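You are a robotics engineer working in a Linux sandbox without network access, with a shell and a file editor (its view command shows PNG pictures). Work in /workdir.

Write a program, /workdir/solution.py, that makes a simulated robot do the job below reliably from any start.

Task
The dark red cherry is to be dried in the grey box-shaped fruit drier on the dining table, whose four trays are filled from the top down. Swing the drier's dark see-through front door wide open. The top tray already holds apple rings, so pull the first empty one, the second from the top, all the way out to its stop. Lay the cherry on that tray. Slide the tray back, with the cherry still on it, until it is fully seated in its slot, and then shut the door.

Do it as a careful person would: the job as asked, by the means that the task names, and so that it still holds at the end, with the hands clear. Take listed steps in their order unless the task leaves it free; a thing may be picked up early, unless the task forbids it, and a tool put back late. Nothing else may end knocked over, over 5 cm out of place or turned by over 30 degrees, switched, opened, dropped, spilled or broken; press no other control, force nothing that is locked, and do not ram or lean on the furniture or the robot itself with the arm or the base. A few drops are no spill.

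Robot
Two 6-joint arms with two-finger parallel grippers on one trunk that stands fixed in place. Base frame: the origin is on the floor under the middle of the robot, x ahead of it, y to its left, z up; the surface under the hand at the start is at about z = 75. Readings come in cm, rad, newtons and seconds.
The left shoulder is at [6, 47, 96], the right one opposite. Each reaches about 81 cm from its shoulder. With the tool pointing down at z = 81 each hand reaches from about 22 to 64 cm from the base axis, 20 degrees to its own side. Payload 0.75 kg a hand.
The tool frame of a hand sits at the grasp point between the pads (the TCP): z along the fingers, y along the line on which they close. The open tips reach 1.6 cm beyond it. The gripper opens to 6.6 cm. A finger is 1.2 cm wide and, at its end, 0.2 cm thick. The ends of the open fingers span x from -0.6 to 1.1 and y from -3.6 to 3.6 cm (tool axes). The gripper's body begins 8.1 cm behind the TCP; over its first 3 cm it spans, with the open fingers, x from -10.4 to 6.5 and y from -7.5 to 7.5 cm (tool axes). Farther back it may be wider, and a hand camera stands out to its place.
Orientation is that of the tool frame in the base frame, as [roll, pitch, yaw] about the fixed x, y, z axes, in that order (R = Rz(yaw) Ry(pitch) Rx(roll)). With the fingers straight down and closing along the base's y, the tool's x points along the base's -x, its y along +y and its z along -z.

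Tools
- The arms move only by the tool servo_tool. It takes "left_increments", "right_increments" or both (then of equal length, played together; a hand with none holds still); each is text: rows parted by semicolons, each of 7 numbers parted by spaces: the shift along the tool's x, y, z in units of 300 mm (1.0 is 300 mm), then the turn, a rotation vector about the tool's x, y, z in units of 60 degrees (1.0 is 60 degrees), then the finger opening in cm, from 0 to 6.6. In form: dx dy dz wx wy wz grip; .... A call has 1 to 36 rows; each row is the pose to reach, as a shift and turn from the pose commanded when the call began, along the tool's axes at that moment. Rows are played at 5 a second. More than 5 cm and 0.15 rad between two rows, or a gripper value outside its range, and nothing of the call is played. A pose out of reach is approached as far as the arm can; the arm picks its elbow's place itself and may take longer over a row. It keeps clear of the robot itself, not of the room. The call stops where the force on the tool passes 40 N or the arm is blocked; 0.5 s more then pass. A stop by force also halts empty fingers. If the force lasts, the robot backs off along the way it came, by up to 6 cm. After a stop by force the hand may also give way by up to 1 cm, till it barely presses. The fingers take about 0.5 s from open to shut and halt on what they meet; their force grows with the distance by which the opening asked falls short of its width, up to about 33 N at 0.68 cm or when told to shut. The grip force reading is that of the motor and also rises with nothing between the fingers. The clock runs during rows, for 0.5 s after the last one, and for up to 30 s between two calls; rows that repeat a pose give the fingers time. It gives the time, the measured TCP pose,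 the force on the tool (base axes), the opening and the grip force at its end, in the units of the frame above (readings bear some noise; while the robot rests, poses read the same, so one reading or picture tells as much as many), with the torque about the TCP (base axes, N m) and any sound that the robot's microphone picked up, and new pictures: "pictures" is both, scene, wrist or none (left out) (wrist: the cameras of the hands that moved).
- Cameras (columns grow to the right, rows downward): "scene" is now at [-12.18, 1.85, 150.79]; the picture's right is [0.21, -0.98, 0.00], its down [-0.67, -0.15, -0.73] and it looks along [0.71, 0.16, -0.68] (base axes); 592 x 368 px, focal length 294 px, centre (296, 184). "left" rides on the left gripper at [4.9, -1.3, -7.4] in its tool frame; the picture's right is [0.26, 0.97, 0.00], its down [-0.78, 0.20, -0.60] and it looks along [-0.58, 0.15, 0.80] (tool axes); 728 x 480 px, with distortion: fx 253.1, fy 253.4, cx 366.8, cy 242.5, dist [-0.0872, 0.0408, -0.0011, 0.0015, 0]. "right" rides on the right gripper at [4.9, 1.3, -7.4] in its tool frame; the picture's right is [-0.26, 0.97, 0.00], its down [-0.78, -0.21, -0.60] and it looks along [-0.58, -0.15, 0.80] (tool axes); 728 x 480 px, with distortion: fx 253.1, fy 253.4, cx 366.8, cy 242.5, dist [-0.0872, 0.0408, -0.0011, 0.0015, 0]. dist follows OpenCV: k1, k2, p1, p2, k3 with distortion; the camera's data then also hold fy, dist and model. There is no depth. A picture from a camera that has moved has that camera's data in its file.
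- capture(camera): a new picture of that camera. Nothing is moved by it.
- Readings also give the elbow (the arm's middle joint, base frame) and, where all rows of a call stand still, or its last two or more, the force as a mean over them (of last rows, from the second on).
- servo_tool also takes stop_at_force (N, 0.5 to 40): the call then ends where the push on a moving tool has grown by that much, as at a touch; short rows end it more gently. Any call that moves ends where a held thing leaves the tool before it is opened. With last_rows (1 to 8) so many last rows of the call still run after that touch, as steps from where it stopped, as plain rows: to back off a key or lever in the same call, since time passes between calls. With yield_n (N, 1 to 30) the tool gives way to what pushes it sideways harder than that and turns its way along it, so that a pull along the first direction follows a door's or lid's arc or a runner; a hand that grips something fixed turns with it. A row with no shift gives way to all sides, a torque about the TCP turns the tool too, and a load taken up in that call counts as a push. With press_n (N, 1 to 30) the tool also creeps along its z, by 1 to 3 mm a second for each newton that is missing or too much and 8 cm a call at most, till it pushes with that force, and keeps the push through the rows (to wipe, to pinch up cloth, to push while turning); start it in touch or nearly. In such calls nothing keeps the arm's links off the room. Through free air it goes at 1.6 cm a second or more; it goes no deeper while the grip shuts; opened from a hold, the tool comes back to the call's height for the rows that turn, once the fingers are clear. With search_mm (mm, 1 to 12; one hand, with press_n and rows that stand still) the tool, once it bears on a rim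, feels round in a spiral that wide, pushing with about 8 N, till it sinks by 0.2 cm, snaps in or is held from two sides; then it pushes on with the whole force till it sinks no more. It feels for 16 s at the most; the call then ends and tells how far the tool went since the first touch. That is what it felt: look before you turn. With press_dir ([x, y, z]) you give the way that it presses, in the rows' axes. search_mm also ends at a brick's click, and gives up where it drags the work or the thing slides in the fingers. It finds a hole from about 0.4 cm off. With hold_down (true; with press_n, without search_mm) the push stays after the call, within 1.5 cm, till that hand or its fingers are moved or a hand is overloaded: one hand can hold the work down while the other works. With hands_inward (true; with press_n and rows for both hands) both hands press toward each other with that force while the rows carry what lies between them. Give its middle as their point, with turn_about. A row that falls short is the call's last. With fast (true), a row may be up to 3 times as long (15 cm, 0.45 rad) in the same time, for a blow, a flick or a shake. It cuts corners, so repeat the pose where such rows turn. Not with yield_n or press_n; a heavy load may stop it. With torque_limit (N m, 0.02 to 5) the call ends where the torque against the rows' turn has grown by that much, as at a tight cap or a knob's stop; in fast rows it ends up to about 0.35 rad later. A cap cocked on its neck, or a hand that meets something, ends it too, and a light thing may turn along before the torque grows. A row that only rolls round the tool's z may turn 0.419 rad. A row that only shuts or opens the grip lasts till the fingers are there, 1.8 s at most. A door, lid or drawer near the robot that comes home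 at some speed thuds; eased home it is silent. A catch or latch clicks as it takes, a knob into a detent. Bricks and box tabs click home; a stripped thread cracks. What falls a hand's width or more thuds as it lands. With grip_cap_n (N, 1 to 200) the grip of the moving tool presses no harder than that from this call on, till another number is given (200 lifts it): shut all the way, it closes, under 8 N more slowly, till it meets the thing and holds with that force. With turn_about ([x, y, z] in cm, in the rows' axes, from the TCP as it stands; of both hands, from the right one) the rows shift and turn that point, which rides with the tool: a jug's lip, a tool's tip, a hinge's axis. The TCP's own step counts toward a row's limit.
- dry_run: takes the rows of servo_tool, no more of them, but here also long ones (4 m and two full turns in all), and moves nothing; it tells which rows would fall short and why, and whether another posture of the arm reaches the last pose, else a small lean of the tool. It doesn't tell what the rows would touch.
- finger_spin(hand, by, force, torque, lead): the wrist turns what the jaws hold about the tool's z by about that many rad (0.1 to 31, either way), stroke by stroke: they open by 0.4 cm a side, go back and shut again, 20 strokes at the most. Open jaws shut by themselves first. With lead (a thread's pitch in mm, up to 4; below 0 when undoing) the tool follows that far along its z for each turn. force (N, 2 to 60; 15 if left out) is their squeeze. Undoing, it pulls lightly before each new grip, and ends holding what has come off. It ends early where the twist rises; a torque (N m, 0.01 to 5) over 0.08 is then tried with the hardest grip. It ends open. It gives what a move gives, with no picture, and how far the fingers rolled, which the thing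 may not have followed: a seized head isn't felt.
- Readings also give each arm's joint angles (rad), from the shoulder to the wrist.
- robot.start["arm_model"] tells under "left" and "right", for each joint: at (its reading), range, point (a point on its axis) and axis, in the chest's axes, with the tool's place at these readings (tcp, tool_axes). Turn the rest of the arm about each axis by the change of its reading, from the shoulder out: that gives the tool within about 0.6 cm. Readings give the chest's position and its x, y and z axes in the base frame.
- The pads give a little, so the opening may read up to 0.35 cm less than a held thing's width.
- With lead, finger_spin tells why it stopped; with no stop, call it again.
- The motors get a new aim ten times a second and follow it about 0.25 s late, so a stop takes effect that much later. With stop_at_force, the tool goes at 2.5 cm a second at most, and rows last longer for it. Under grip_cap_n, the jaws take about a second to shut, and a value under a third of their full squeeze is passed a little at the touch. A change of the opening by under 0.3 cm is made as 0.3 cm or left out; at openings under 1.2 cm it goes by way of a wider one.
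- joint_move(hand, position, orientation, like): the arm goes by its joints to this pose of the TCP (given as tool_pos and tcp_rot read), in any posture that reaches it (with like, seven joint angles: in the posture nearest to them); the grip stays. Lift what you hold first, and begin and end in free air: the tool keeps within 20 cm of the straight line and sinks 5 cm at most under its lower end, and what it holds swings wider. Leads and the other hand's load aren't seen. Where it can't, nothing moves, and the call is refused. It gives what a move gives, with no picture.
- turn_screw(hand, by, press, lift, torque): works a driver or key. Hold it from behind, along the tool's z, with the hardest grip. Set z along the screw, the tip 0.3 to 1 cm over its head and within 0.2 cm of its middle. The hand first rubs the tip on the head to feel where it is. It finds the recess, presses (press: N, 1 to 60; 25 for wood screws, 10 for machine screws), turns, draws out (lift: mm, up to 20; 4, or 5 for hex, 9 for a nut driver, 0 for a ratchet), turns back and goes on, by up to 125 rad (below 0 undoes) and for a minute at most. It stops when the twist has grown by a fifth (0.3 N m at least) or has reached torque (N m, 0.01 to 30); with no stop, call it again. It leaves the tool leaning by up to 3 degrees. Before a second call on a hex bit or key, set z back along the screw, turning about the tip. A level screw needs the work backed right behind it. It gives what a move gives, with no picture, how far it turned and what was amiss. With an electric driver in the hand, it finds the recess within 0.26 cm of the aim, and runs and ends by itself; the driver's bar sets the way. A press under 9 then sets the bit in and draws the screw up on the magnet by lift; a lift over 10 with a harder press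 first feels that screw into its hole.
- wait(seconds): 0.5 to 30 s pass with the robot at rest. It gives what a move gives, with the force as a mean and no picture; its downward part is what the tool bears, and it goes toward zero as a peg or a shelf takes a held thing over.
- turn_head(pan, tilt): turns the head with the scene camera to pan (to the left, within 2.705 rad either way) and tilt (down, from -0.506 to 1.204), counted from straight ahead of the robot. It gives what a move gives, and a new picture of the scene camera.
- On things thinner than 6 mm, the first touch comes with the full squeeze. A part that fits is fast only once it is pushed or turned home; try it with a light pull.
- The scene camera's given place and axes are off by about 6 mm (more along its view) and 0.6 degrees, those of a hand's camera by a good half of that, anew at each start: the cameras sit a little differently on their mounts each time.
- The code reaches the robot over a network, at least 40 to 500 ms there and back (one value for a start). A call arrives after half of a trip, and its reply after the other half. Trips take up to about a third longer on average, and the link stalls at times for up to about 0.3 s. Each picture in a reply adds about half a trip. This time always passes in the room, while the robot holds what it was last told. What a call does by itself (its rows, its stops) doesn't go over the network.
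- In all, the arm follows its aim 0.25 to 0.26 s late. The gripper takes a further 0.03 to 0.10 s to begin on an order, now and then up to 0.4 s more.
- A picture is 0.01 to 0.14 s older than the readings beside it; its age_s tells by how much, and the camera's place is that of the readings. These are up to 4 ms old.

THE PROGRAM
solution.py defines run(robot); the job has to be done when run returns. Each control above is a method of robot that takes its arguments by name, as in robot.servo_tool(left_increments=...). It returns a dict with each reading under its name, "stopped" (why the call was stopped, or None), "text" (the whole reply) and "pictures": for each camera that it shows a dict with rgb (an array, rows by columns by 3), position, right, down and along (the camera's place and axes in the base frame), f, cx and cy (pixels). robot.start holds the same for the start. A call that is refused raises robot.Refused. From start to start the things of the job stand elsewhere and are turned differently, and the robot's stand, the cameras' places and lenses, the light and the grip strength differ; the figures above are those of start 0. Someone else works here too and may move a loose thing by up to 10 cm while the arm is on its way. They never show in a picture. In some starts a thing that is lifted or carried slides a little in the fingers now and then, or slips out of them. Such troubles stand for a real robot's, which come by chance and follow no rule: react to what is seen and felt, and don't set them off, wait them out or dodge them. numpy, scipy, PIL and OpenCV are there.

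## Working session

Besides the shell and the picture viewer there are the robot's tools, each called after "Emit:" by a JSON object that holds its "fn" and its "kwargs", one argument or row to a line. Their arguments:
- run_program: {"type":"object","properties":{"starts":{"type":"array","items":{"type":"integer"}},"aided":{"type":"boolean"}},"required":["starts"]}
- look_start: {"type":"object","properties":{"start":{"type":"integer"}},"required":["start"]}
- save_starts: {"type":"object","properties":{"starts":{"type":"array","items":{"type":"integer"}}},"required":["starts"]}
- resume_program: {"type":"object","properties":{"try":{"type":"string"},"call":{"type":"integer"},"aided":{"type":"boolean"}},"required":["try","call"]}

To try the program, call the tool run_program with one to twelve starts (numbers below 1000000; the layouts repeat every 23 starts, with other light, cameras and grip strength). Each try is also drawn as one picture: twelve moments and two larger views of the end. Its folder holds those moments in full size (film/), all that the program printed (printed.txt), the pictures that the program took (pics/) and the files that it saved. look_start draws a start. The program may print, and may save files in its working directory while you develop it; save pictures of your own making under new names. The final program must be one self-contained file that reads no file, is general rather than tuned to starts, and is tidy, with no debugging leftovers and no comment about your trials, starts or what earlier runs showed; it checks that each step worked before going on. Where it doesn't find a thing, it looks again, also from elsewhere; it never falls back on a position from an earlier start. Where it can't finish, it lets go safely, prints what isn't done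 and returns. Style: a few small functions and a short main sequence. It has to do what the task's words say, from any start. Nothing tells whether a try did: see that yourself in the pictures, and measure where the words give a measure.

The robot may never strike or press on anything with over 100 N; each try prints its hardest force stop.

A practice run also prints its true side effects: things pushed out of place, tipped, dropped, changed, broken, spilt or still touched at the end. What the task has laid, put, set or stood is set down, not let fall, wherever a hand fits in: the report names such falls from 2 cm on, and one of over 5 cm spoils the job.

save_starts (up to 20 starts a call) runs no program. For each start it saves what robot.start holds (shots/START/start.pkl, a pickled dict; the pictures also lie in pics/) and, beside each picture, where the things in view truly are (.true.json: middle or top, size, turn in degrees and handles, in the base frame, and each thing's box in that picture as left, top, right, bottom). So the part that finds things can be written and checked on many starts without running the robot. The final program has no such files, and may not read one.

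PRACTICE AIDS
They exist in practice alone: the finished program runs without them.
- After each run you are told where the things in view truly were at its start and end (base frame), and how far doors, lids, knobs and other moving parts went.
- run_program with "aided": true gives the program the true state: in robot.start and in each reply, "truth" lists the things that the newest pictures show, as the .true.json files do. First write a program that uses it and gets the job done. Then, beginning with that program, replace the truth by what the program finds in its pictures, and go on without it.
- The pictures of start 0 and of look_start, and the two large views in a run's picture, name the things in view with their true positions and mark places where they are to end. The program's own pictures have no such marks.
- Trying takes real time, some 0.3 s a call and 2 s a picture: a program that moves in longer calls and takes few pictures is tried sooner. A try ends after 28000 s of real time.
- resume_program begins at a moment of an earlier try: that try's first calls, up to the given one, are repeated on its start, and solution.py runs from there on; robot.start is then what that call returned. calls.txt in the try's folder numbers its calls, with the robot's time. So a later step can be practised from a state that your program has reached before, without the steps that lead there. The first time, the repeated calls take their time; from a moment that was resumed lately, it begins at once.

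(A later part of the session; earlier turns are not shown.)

Emit:
{"fn": "run_program", "kwargs": {
  "starts": [4603,46003,4610,4620,4605,4600,4618,4604,4621,4609]
}}

```text
start 4603: the program ran to its end; ended at 305 s after 118 calls; force stops 0; side effects: none; picture: runs/029_start4603/film.png
truly, at the start (base frame, cm): fruit drier door middle [63.3, 7.8, 91.2], turned to 0.2 degrees (shut 0.0, open 110.0); cherry middle [36.7, -10.8, 76.0], turned -55.0 degrees; raclette cheese slice middle [52.0, -18.0, 77.7], turned -48.0 degrees; raclette cheese slice middle [52.0, -18.0, 77.1], turned -62.0 degrees; raclette cheese slice middle [52.0, -18.0, 76.5], turned -76.0 degrees; raclette cheese slice middle [52.0, -18.0, 75.9], turned -90.0 degrees; cheese plate middle [52.0, -18.0, 75.9], turned -90.0 degrees
truly, at the end (base frame, cm): fruit drier door middle [63.2, 7.9, 91.2], turned to -0.0 degrees (shut 0.0, open 110.0); fruit drier upper tray middle [76.0, 8.0, 91.2], slid to 0.0 (shut 0.0, open 18.0); fruit drier upper tray top [77.8, 8.0, 91.3], turned 89.0 degrees; bread roll middle [49.0, -35.5, 77.3]; fork middle [51.0, -44.5, 75.1], turned -90.0 degrees; fork middle [52.0, 40.5, 75.1], turned -90.0 degrees
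truly, parts that move: fruit drier door turns from 0 (shut) to 110 (open) degrees: 0.2 at the start, -0 to 107.8 on the way, -0 at the end; fruit drier heat dial turns from 0 (shut) to 200 (open) degrees: 0 at the start, 0 to 0 on the way, 0 at the end; pepper mill head turns from 0 (shut) to 360 (open) degrees: -0 at the start, -0 to -0 on the way, -0 at the end; fruit drier upper tray slides from 0 (shut) to 180 (open) mm: 0.4 at the start, -0 to 180 on the way, 0 at the end; fruit drier top tray slides from 0 (shut) to 180 (open) mm: 0.5 at the start, -0 to 0.5 on the way, 0 at the end; fruit drier lower tray slides from 0 (shut) to 180 (open) mm: 0.2 at the start, 0.2 to 0.2 on the way, 0.2 at the end; fruit drier bottom tray slides from 0 (shut) to 180 (open) mm: 0 at the start, 0 to 0 on the way, 0 at the end
Done: the cherry is on the second tray, and tray and door are shut.

start 46003: the program ran to its end; ended at 313 s after 109 calls; force stops 0; side effects: none; picture: runs/029_start46003/film.png
truly, at the start (base frame, cm): fruit drier door middle [63.3, 7.8, 91.2], turned to 0.2 degrees (shut 0.0, open 110.0); cherry middle [36.7, -10.8, 76.0], turned -55.0 degrees; raclette cheese slice middle [52.0, -18.0, 77.7], turned -48.0 degrees; raclette cheese slice middle [52.0, -18.0, 77.1], turned -62.0 degrees; raclette cheese slice middle [52.0, -18.0, 76.5], turned -76.0 degrees; raclette cheese slice middle [52.0, -18.0, 75.9], turned -90.0 degrees; cheese plate middle [52.0, -18.0, 75.9], turned -90.0 degrees
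truly, at the end (base frame, cm): fruit drier door middle [63.3, 7.8, 91.2], turned to 0.0 degrees (shut 0.0, open 110.0); fruit drier upper tray middle [76.2, 8.0, 91.2], slid to 0.0 (shut 0.0, open 18.0); fruit drier upper tray top [78.0, 8.0, 91.3], turned 90.0 degrees; bread roll middle [49.0, -35.5, 77.3]; fork middle [51.0, -44.5, 75.1], turned -90.0 degrees; fork middle [52.0, 40.5, 75.1], turned -90.0 degrees
truly, parts that move: fruit drier door turns from 0 (shut) to 110 (open) degrees: 0.2 at the start, -0 to 107.9 on the way, 0 at the end; fruit drier heat dial turns from 0 (shut) to 200 (open) degrees: 0 at the start, 0 to 0 on the way, 0 at the end; pepper mill head turns from 0 (shut) to 360 (open) degrees: -0 at the start, -0 to -0 on the way, -0 at the end; fruit drier upper tray slides from 0 (shut) to 180 (open) mm: 0.4 at the start, -0 to 180 on the way, 0 at the end; fruit drier top tray slides from 0 (shut) to 180 (open) mm: 0.5 at the start, 0.5 to 0.5 on the way, 0.5 at the end; fruit drier lower tray slides from 0 (shut) to 180 (open) mm: 0.2 at the start, 0.2 to 0.2 on the way, 0.2 at the end; fruit drier bottom tray slides from 0 (shut) to 180 (open) mm: 0 at the start, 0 to 0 on the way, 0 at the end
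Done: the cherry is on the second tray, and tray and door are shut.

start 4610: the program ran to its end; ended at 321 s after 109 calls; force stops 1, the hardest at 40 N; side effects: none; picture: runs/029_start4610/film.png
truly, at the start (base frame, cm): fruit drier door middle [58.3, 2.8, 91.2], turned to 0.2 degrees (shut 0.0, open 110.0); cherry middle [41.5, 2.3, 76.0], turned -3.0 degrees; raclette cheese slice middle [47.0, -23.0, 77.7], turned -48.0 degrees; fork middle [47.0, 35.5, 75.1], turned -90.0 degrees; raclette cheese slice middle [47.0, -23.0, 77.1], turned -62.0 degrees; raclette cheese slice middle [47.0, -23.0, 76.5], turned -76.0 degrees; raclette cheese slice middle [47.0, -23.0, 75.9], turned -90.0 degrees; cheese plate middle [47.0, -23.0, 75.9], turned -90.0 degrees; fruit drier heat dial middle [56.9, -6.0, 78.2], turned to 0.0 degrees (shut 0.0, open 200.0)
truly, at the end (base frame, cm): fruit drier door middle [58.3, 2.8, 91.2], turned to 0.0 degrees (shut 0.0, open 110.0); fruit drier upper tray middle [71.2, 3.0, 91.2], slid to 0.0 (shut 0.0, open 18.0); fruit drier upper tray top [73.0, 3.0, 91.3], turned 90.0 degrees; bread roll middle [44.0, -40.5, 77.3]; fork middle [47.0, 35.5, 75.1], turned -90.0 degrees; fork middle [46.0, -49.5, 75.1], turned -90.0 degrees; raclette cheese slice middle [47.0, -23.0, 77.7], turned -48.0 degrees; raclette cheese slice middle [47.0, -23.0, 77.1], turned -62.0 degrees; bread roll middle [55.0, -40.5, 77.3]; raclette cheese slice middle [47.0, -23.0, 76.5], turned -76.0 degrees; raclette cheese slice middle [47.0, -23.0, 75.9], turned -90.0 degrees; cheese plate middle [47.0, -23.0, 75.9], turned -90.0 degrees
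truly, parts that move: fruit drier door turns from 0 (shut) to 110 (open) degrees: 0.2 at the start, -0 to 105.8 on the way, 0 at the end; fruit drier heat dial turns from 0 (shut) to 200 (open) degrees: 0 at the start, 0 to 0 on the way, 0 at the end; pepper mill head turns from 0 (shut) to 360 (open) degrees: -0 at the start, -0 to -0 on the way, -0 at the end; fruit drier upper tray slides from 0 (shut) to 180 (open) mm: 0.4 at the start, -0 to 180 on the way, 0 at the end; fruit drier top tray slides from 0 (shut) to 180 (open) mm: 0.5 at the start, -0 to 0.5 on the way, 0 at the end; fruit drier lower tray slides from 0 (shut) to 180 (open) mm: 0.2 at the start, 0.2 to 0.2 on the way, 0.2 at the end; fruit drier bottom tray slides from 0 (shut) to 180 (open) mm: 0 at the start, 0 to 0 on the way, 0 at the end
Done: the cherry is on the second tray, and tray and door are shut.

start 4620: the program ran to its end; ended at 306 s after 109 calls; force stops 1, the hardest at 40 N; side effects: none; picture: runs/029_start4620/film.png
truly, at the start (base frame, cm): fruit drier door middle [53.3, 7.8, 91.2], turned to 0.2 degrees (shut 0.0, open 110.0); cherry middle [24.0, 0.0, 76.0], turned -112.0 degrees; raclette cheese slice middle [42.0, -18.0, 77.7], turned -48.0 degrees; raclette cheese slice middle [42.0, -18.0, 77.1], turned -62.0 degrees; raclette cheese slice middle [42.0, -18.0, 76.5], turned -76.0 degrees; raclette cheese slice middle [42.0, -18.0, 75.9], turned -90.0 degrees; cheese plate middle [42.0, -18.0, 75.9], turned -90.0 degrees; fruit drier heat dial middle [51.9, -1.0, 78.2], turned to 0.0 degrees (shut 0.0, open 200.0); bread roll middle [39.0, -35.5, 77.3]
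truly, at the end (base frame, cm): fruit drier door middle [53.2, 8.1, 91.2], turned to 0.0 degrees (shut 0.0, open 110.0); fruit drier upper tray middle [66.0, 8.1, 91.2], slid to 0.0 (shut 0.0, open 18.0); fruit drier upper tray top [67.8, 8.1, 91.3], turned 89.0 degrees; bread roll middle [39.0, -35.5, 77.3]; fork middle [42.0, 40.5, 75.1], turned -90.0 degrees; fork middle [41.0, -44.5, 75.1], turned -90.0 degrees; bread roll middle [50.0, -35.5, 77.3]; raclette cheese slice middle [42.0, -18.0, 77.7], turned -48.0 degrees; wine glass middle [61.0, 37.0, 83.2], turned -90.0 degrees; raclette cheese slice middle [42.0, -18.0, 77.1], turned -62.0 degrees; dinner plate middle [41.0, -60.0, 75.9], turned -90.0 degrees; raclette cheese slice middle [42.0, -18.0, 76.5], turned -76.0 degrees; raclette cheese slice middle [42.0, -18.0, 75.9], turned -90.0 degrees; cheese plate middle [42.0, -18.0, 75.9], turned -90.0 degrees
truly, parts that move: fruit drier door turns from 0 (shut) to 110 (open) degrees: 0.2 at the start, -0 to 107.6 on the way, 0 at the end; fruit drier heat dial turns from 0 (shut) to 200 (open) degrees: 0 at the start, 0 to 0 on the way, 0 at the end; pepper mill head turns from 0 (shut) to 360 (open) degrees: -0 at the start, -0 to -0 on the way, -0 at the end; fruit drier upper tray slides from 0 (shut) to 180 (open) mm: 0.4 at the start, -0 to 180 on the way, 0 at the end; fruit drier top tray slides from 0 (shut) to 180 (open) mm: 0.5 at the start, -0 to 0.5 on the way, 0 at the end; fruit drier lower tray slides from 0 (shut) to 180 (open) mm: 0.2 at the start, 0.2 to 0.2 on the way, 0.2 at the end; fruit drier bottom tray slides from 0 (shut) to 180 (open) mm: 0 at the start, 0 to 0 on the way, 0 at the end
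Done: the cherry is on the second tray, and tray and door are shut.

start 4605: the program ran to its end; ended at 279 s after 109 calls; force stops 1, the hardest at 40 N; side effects: none; picture: runs/029_start4605/film.png
truly, at the start (base frame, cm): fruit drier door middle [53.3, 7.8, 91.2], turned to 0.2 degrees (shut 0.0, open 110.0); cherry middle [38.4, -2.2, 76.0], turned 15.0 degrees; raclette cheese slice middle [42.0, -18.0, 77.7], turned -48.0 degrees; raclette cheese slice middle [42.0, -18.0, 77.1], turned -62.0 degrees; raclette cheese slice middle [42.0, -18.0, 76.5], turned -76.0 degrees; raclette cheese slice middle [42.0, -18.0, 75.9], turned -90.0 degrees; cheese plate middle [42.0, -18.0, 75.9], turned -90.0 degrees; fruit drier heat dial middle [51.9, -1.0, 78.2], turned to 0.0 degrees (shut 0.0, open 200.0); bread roll middle [39.0, -35.5, 77.3]
truly, at the end (base frame, cm): fruit drier door middle [53.2, 8.0, 91.2], turned to 0.0 degrees (shut 0.0, open 110.0); fruit drier upper tray middle [66.1, 8.1, 91.2], slid to 0.0 (shut 0.0, open 18.0); fruit drier upper tray top [67.9, 8.1, 91.3], turned 89.0 degrees; bread roll middle [39.0, -35.5, 77.3]; fork middle [41.0, -44.5, 75.1], turned -90.0 degrees; fork middle [42.0, 40.5, 75.1], turned -90.0 degrees; bread roll middle [50.0, -35.5, 77.3]; dinner plate middle [41.0, -60.0, 75.9], turned -90.0 degrees; wine glass middle [61.0, 37.0, 83.2], turned -90.0 degrees; raclette cheese slice middle [42.0, -18.0, 77.7], turned -48.0 degrees; raclette cheese slice middle [42.0, -18.0, 77.1], turned -62.0 degrees; raclette cheese slice middle [42.0, -18.0, 76.5], turned -76.0 degrees; raclette cheese slice middle [42.0, -18.0, 75.9], turned -90.0 degrees; cheese plate middle [42.0,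 -18.0, 75.9], turned -90.0 degrees
truly, parts that move: fruit drier door turns from 0 (shut) to 110 (open) degrees: 0.2 at the start, -0 to 110 on the way, 0 at the end; fruit drier heat dial turns from 0 (shut) to 200 (open) degrees: 0 at the start, 0 to 0 on the way, 0 at the end; pepper mill head turns from 0 (shut) to 360 (open) degrees: -0 at the start, -0 to -0 on the way, -0 at the end; fruit drier upper tray slides from 0 (shut) to 180 (open) mm: 0.4 at the start, -0 to 180 on the way, 0 at the end; fruit drier top tray slides from 0 (shut) to 180 (open) mm: 0.5 at the start, -0 to 0.5 on the way, 0 at the end; fruit drier lower tray slides from 0 (shut) to 180 (open) mm: 0.2 at the start, 0.2 to 0.2 on the way, 0.2 at the end; fruit drier bottom tray slides from 0 (shut) to 180 (open) mm: 0 at the start, 0 to 0 on the way, 0 at the end
Done: the cherry is on the second tray, and tray and door are shut.

start 4600: the program ran to its end; ended at 289 s after 109 calls; force stops 0; side effects: none; picture: runs/029_start4600/film.png
truly, at the start (base frame, cm): fruit drier door middle [58.3, 2.8, 91.2], turned to 0.2 degrees (shut 0.0, open 110.0); raclette cheese slice middle [47.0, -23.0, 77.7], turned -48.0 degrees; raclette cheese slice middle [47.0, -23.0, 77.1], turned -62.0 degrees; raclette cheese slice middle [47.0, -23.0, 76.5], turned -76.0 degrees; raclette cheese slice middle [47.0, -23.0, 75.9], turned -90.0 degrees; cheese plate middle [47.0, -23.0, 75.9], turned -90.0 degrees; fruit drier heat dial middle [56.9, -6.0, 78.2], turned to 0.0 degrees (shut 0.0, open 200.0); bread roll middle [44.0, -40.5, 77.3]
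truly, at the end (base frame, cm): fruit drier door middle [58.2, 3.0, 91.2], turned to -0.0 degrees (shut 0.0, open 110.0); fruit drier upper tray middle [71.0, 3.1, 91.2], slid to 0.0 (shut 0.0, open 18.0); fruit drier upper tray top [72.8, 3.0, 91.3], turned 89.0 degrees; bread roll middle [44.0, -40.5, 77.3]; fork middle [47.0, 35.5, 75.1], turned -90.0 degrees; raclette cheese slice middle [47.0, -23.0, 77.7], turned -48.0 degrees; fork middle [46.0, -49.5, 75.1], turned -90.0 degrees; raclette cheese slice middle [47.0, -23.0, 77.1], turned -62.0 degrees; raclette cheese slice middle [47.0, -23.0, 76.5], turned -76.0 degrees; bread roll middle [55.0, -40.5, 77.3]; raclette cheese slice middle [47.0, -23.0, 75.9], turned -90.0 degrees; cheese plate middle [47.0, -23.0, 75.9], turned -90.0 degrees
truly, parts that move: fruit drier door turns from 0 (shut) to 110 (open) degrees: 0.2 at the start, -0 to 110 on the way, -0 at the end; fruit drier heat dial turns from 0 (shut) to 200 (open) degrees: 0 at the start, 0 to 0 on the way, 0 at the end; pepper mill head turns from 0 (shut) to 360 (open) degrees: -0 at the start, -0 to -0 on the way, -0 at the end; fruit drier upper tray slides from 0 (shut) to 180 (open) mm: 0.4 at the start, -0 to 180 on the way, 0 at the end; fruit drier top tray slides from 0 (shut) to 180 (open) mm: 0.5 at the start, -0 to 0.5 on the way, 0 at the end; fruit drier lower tray slides from 0 (shut) to 180 (open) mm: 0.2 at the start, 0.2 to 0.2 on the way, 0.2 at the end; fruit drier bottom tray slides from 0 (shut) to 180 (open) mm: 0 at the start, 0 to 0 on the way, 0 at the end
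Done: the cherry is on the second tray, and tray and door are shut.

start 4618: the program ran to its end; ended at 322 s after 109 calls; force stops 0; side effects: none; picture: runs/029_start4618/film.png
truly, at the start (base frame, cm): fruit drier door middle [53.3, 7.8, 91.2], turned to 0.2 degrees (shut 0.0, open 110.0); cherry middle [46.3, 2.8, 76.0], turned -143.0 degrees; raclette cheese slice middle [42.0, -18.0, 77.7], turned -48.0 degrees; raclette cheese slice middle [42.0, -18.0, 77.1], turned -62.0 degrees; raclette cheese slice middle [42.0, -18.0, 76.5], turned -76.0 degrees; raclette cheese slice middle [42.0, -18.0, 75.9], turned -90.0 degrees; cheese plate middle [42.0, -18.0, 75.9], turned -90.0 degrees; hall door lever middle [-7.1, 81.6, 102.1], turned to -0.0 degrees (shut 0.0, open 40.0); fruit drier heat dial middle [51.9, -1.0, 78.2], turned to 0.0 degrees (shut 0.0, open 200.0); bread roll middle [39.0, -35.5, 77.3]
truly, at the end (base frame, cm): fruit drier door middle [53.3, 7.8, 91.2], turned to -0.0 degrees (shut 0.0, open 110.0); fruit drier upper tray middle [66.1, 8.0, 91.2], slid to 0.0 (shut 0.0, open 18.0); fruit drier upper tray top [67.9, 8.0, 91.3], turned 90.0 degrees; bread roll middle [39.0, -35.5, 77.3]; fork middle [42.0, 40.5, 75.1], turned -90.0 degrees; fork middle [41.0, -44.5, 75.1], turned -90.0 degrees; bread roll middle [50.0, -35.5, 77.3]; wine glass middle [61.0, 37.0, 83.2], turned -90.0 degrees; raclette cheese slice middle [42.0, -18.0, 77.7], turned -48.0 degrees; raclette cheese slice middle [42.0, -18.0, 77.1], turned -62.0 degrees; dinner plate middle [41.0, -60.0, 75.9], turned -90.0 degrees; raclette cheese slice middle [42.0, -18.0, 76.5], turned -76.0 degrees; raclette cheese slice middle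 [42.0, -18.0, 75.9], turned -90.0 degrees; cheese plate middle [42.0, -18.0, 75.9], turned -90.0 degrees
truly, parts that move: fruit drier door turns from 0 (shut) to 110 (open) degrees: 0.2 at the start, -0 to 108.4 on the way, -0 at the end; hall door lever turns from 0 (shut) to 40 (open) degrees: -0 at the start, -0 to -0 on the way, -0 at the end; fruit drier heat dial turns from 0 (shut) to 200 (open) degrees: 0 at the start, 0 to 0 on the way, 0 at the end; pepper mill head turns from 0 (shut) to 360 (open) degrees: -0 at the start, -0 to -0 on the way, -0 at the end; fruit drier upper tray slides from 0 (shut) to 180 (open) mm: 0.4 at the start, -0 to 180 on the way, 0 at the end; fruit drier top tray slides from 0 (shut) to 180 (open) mm: 0.5 at the start, -0 to 0.5 on the way, 0 at the end; fruit drier lower tray slides from 0 (shut) to 180 (open) mm: 0.2 at the start, 0.2 to 0.2 on the way, 0.2 at the end; fruit drier bottom tray slides from 0 (shut) to 180 (open) mm: 0 at the start, 0 to 0 on the way, 0 at the end
Done: the cherry is on the second tray, and tray and door are shut.

start 4604: the program ran to its end; ended at 287 s after 111 calls; force stops 0; side effects: none; picture: runs/029_start4604/film.png
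truly, at the start (base frame, cm): fruit drier door middle [58.3, -2.2, 91.2], turned to 0.2 degrees (shut 0.0, open 110.0); cherry middle [49.0, -6.8, 76.0], turned -125.0 degrees; raclette cheese slice middle [47.0, -28.0, 77.7], turned -48.0 degrees; raclette cheese slice middle [47.0, -28.0, 77.1], turned -62.0 degrees; raclette cheese slice middle [47.0, -28.0, 76.5], turned -76.0 degrees; raclette cheese slice middle [47.0, -28.0, 75.9], turned -90.0 degrees; cheese plate middle [47.0, -28.0, 75.9], turned -90.0 degrees; fruit drier heat dial middle [57.0, -11.0, 78.2], turned to 0.0 degrees (shut 0.0, open 200.0); bread roll middle [44.0, -45.5, 77.3]; fork middle [47.0, 30.5, 75.1], turned -90.0 degrees
truly, at the end (base frame, cm): fruit drier door middle [58.2, -2.0, 91.2], turned to 0.0 degrees (shut 0.0, open 110.0); fruit drier upper tray middle [71.0, -1.9, 91.2], slid to 0.0 (shut 0.0, open 18.0); fruit drier upper tray top [72.8, -1.9, 91.3], turned 89.0 degrees; bread roll middle [44.0, -45.5, 77.3]; raclette cheese slice middle [47.0, -28.0, 77.7], turned -48.0 degrees; raclette cheese slice middle [47.0, -28.0, 77.1], turned -62.0 degrees; raclette cheese slice middle [47.0, -28.0, 76.5], turned -76.0 degrees; raclette cheese slice middle [47.0, -28.0, 75.9], turned -90.0 degrees; cheese plate middle [47.0, -28.0, 75.9], turned -90.0 degrees; fork middle [47.0, 30.5, 75.1], turned -90.0 degrees; bread roll middle [55.0, -45.5, 77.3]; fork middle [46.0, -54.5, 75.1], turned -90.0 degrees
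truly, parts that move: fruit drier door turns from 0 (shut) to 110 (open) degrees: 0.2 at the start, 0 to 107.3 on the way, 0 at the end; fruit drier heat dial turns from 0 (shut) to 200 (open) degrees: 0 at the start, 0 to 0 on the way, 0 at the end; pepper mill head turns from 0 (shut) to 360 (open) degrees: -0 at the start, -0 to -0 on the way, -0 at the end; fruit drier upper tray slides from 0 (shut) to 180 (open) mm: 0.4 at the start, -0 to 180 on the way, 0 at the end; fruit drier top tray slides from 0 (shut) to 180 (open) mm: 0.5 at the start, 0.3 to 0.5 on the way, 0.3 at the end; fruit drier lower tray slides from 0 (shut) to 180 (open) mm: 0.2 at the start, 0.2 to 0.2 on the way, 0.2 at the end; fruit drier bottom tray slides from 0 (shut) to 180 (open) mm: 0 at the start, 0 to 0 on the way, 0 at the end; intercom call button slides from 0 (shut) to 2 (open) mm: -0 at the start, -0 to -0 on the way, -0 at the end
Done: the cherry is on the second tray, and tray and door are shut.

start 4621: the program ran to its end; ended at 278 s after 109 calls; force stops 1, the hardest at 40 N; side effects: none; picture: runs/029_start4621/film.png
truly, at the start (base frame, cm): fruit drier door middle [53.3, -2.2, 91.2], turned to 0.2 degrees (shut 0.0, open 110.0); cherry middle [40.0, -7.2, 76.0], turned -147.0 degrees; raclette cheese slice middle [42.0, -28.0, 77.7], turned -48.0 degrees; raclette cheese slice middle [42.0, -28.0, 77.1], turned -62.0 degrees; raclette cheese slice middle [42.0, -28.0, 76.5], turned -76.0 degrees; raclette cheese slice middle [42.0, -28.0, 75.9], turned -90.0 degrees; cheese plate middle [42.0, -28.0, 75.9], turned -90.0 degrees; fruit drier heat dial middle [51.9, -11.0, 78.2], turned to 0.0 degrees (shut 0.0, open 200.0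); bread roll middle [39.0, -45.5, 77.3]; pepper mill head middle [68.0, -32.0, 88.3], turned to -0.0 degrees (shut 0.0, open 360.0); bread roll middle [50.0, -45.5, 77.3]; pepper mill middle [68.0, -32.0, 80.6], turned -90.0 degrees; fork middle [42.0, 30.5, 75.1], turned -90.0 degrees; fork middle [41.0, -54.5, 75.1], turned -90.0 degrees
truly, at the end (base frame, cm): fruit drier door middle [53.2, -2.1, 91.2], turned to 0.0 degrees (shut 0.0, open 110.0); fruit drier upper tray middle [66.1, -2.0, 91.2], slid to 0.0 (shut 0.0, open 18.0); fruit drier upper tray top [67.9, -2.0, 91.3], turned 90.0 degrees; bread roll middle [39.0, -45.5, 77.3]; raclette cheese slice middle [42.0, -28.0, 77.7], turned -48.0 degrees; raclette cheese slice middle [42.0, -28.0, 77.1], turned -62.0 degrees; raclette cheese slice middle [42.0, -28.0, 76.5], turned -76.0 degrees; raclette cheese slice middle [42.0, -28.0, 75.9], turned -90.0 degrees; cheese plate middle [42.0, -28.0, 75.9], turned -90.0 degrees; fork middle [42.0, 30.5, 75.1], turned -90.0 degrees; bread roll middle [50.0, -45.5, 77.3]; fork middle [41.0, -54.5, 75.1], turned -90.0 degrees; wine glass middle [61.0, 27.0, 83.2], turned -90.0 degrees
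truly, parts that move: fruit drier door turns from 0 (shut) to 110 (open) degrees: 0.2 at the start, -0 to 107.4 on the way, 0 at the end; fruit drier heat dial turns from 0 (shut) to 200 (open) degrees: 0 at the start, 0 to 0 on the way, 0 at the end; pepper mill head turns from 0 (shut) to 360 (open) degrees: -0 at the start, -0 to -0 on the way, -0 at the end; fruit drier upper tray slides from 0 (shut) to 180 (open) mm: 0.4 at the start, -0 to 180 on the way, 0 at the end; fruit drier top tray slides from 0 (shut) to 180 (open) mm: 0.5 at the start, -0 to 0.5 on the way, 0 at the end; fruit drier lower tray slides from 0 (shut) to 180 (open) mm: 0.2 at the start, 0.2 to 0.2 on the way, 0.2 at the end; fruit drier bottom tray slides from 0 (shut) to 180 (open) mm: 0 at the start, 0 to 0 on the way, 0 at the end; intercom call button slides from 0 (shut) to 2 (open) mm: -0 at the start, -0 to -0 on the way, -0 at the end
Done: the cherry is on the second tray, and tray and door are shut.

start 4609: the program ran to its end; ended at 281 s after 109 calls; force stops 0; side effects: none; picture: runs/029_start4609/film.png
truly, at the start (base frame, cm): fruit drier door middle [53.3, -2.2, 91.2], turned to 0.2 degrees (shut 0.0, open 110.0); cherry middle [25.3, -15.7, 76.0], turned -98.0 degrees; raclette cheese slice middle [42.0, -28.0, 77.7], turned -48.0 degrees; raclette cheese slice middle [42.0, -28.0, 77.1], turned -62.0 degrees; raclette cheese slice middle [42.0, -28.0, 76.5], turned -76.0 degrees; raclette cheese slice middle [42.0, -28.0, 75.9], turned -90.0 degrees; cheese plate middle [42.0, -28.0, 75.9], turned -90.0 degrees; fruit drier heat dial middle [52.0, -11.0, 78.2], turned to 0.0 degrees (shut 0.0, open 200.0); fork middle [42.0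, 30.5, 75.1], turned -90.0 degrees; bread roll middle [39.0, -45.5, 77.3]; pepper mill head middle [68.0, -32.0, 88.3], turned to -0.0 degrees (shut 0.0, open 360.0); wine glass middle [61.0, 27.0, 83.2], turned -90.0 degrees
truly, at the end (base frame, cm): fruit drier door middle [53.3, -2.2, 91.2], turned to 0.0 degrees (shut 0.0, open 110.0); fruit drier upper tray middle [66.2, -2.0, 91.2], slid to 0.03 (shut 0.0, open 18.0); fruit drier upper tray top [68.0, -2.0, 91.3], turned 90.0 degrees; bread roll middle [39.0, -45.5, 77.3]; raclette cheese slice middle [42.0, -28.0, 77.7], turned -48.0 degrees; raclette cheese slice middle [42.0, -28.0, 77.1], turned -62.0 degrees; raclette cheese slice middle [42.0, -28.0, 76.5], turned -76.0 degrees; raclette cheese slice middle [42.0, -28.0, 75.9], turned -90.0 degrees; cheese plate middle [42.0, -28.0, 75.9], turned -90.0 degrees; fork middle [42.0, 30.5, 75.1], turned -90.0 degrees; bread roll middle [50.0, -45.5, 77.3]; fork middle [41.0, -54.5, 75.1], turned -90.0 degrees; wine glass middle [61.0, 27.0, 83.2], turned -90.0 degrees
truly, parts that move: fruit drier door turns from 0 (shut) to 110 (open) degrees: 0.2 at the start, -0 to 104.3 on the way, 0 at the end; fruit drier heat dial turns from 0 (shut) to 200 (open) degrees: 0 at the start, 0 to 0 on the way, 0 at the end; pepper mill head turns from 0 (shut) to 360 (open) degrees: -0 at the start, -0 to -0 on the way, -0 at the end; fruit drier upper tray slides from 0 (shut) to 180 (open) mm: 0.4 at the start, -0 to 180 on the way, 0.3 at the end; fruit drier top tray slides from 0 (shut) to 180 (open) mm: 0.5 at the start, -0 to 0.5 on the way, 0 at the end; fruit drier lower tray slides from 0 (shut) to 180 (open) mm: 0.2 at the start, 0.2 to 0.2 on the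 way, 0.2 at the end; fruit drier bottom tray slides from 0 (shut) to 180 (open) mm: 0 at the start, 0 to 0 on the way, 0 at the end; intercom call button slides from 0 (shut) to 2 (open) mm: -0 at the start, -0 to -0 on the way, -0 at the end
Done: the cherry is on the second tray, and tray and door are shut.
```

```bash
cd /workdir; python3 dev/chk.py 'runs/029_*' dev/chk29.png; md5sum solution.py dev/final_v1.py runs/029_start4609/solution.py
```

```text
c133671a16485b96b8ca6519f42c273f  solution.py
c133671a16485b96b8ca6519f42c273f  dev/final_v1.py
c133671a16485b96b8ca6519f42c273f  runs/029_start4609/solution.py
```

View /workdir/dev/chk29.png

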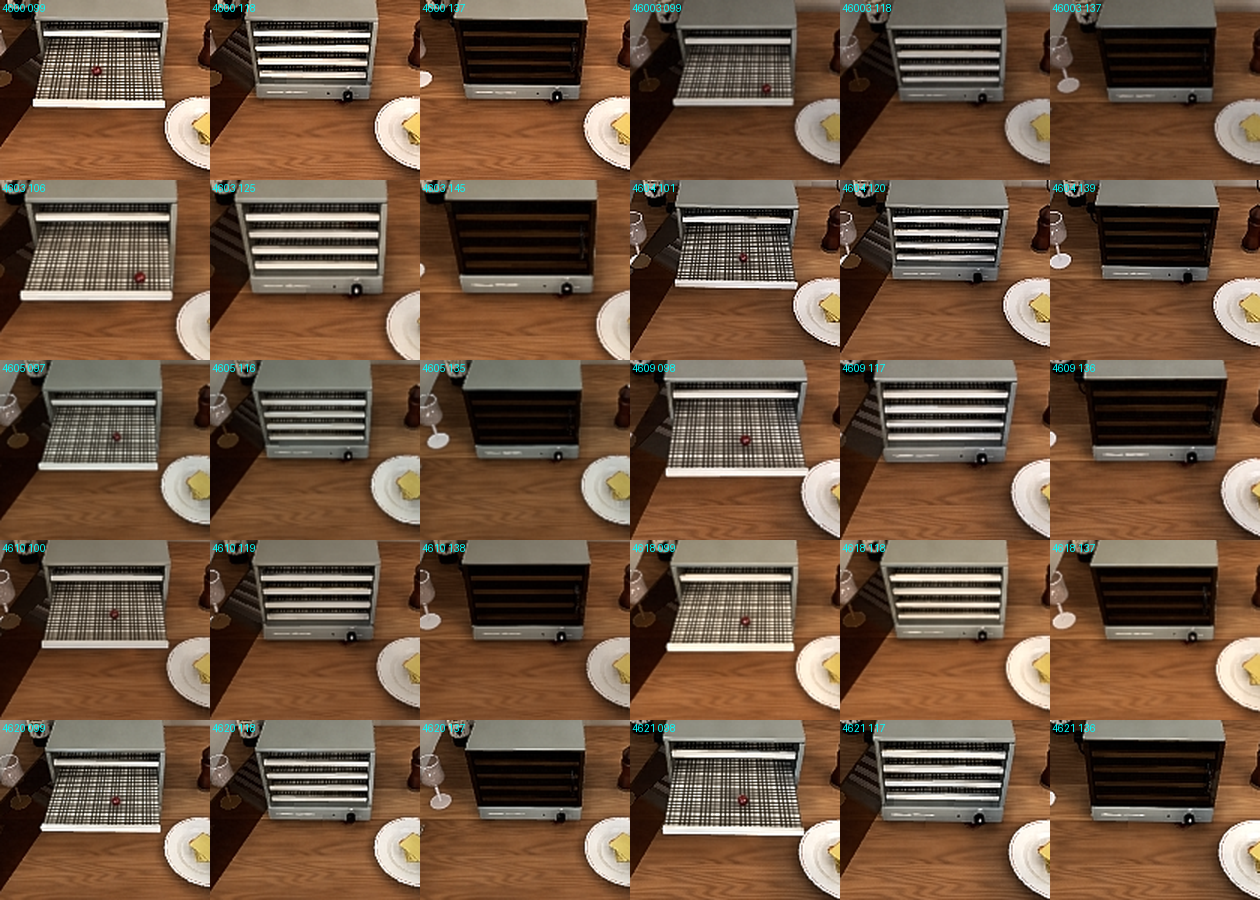

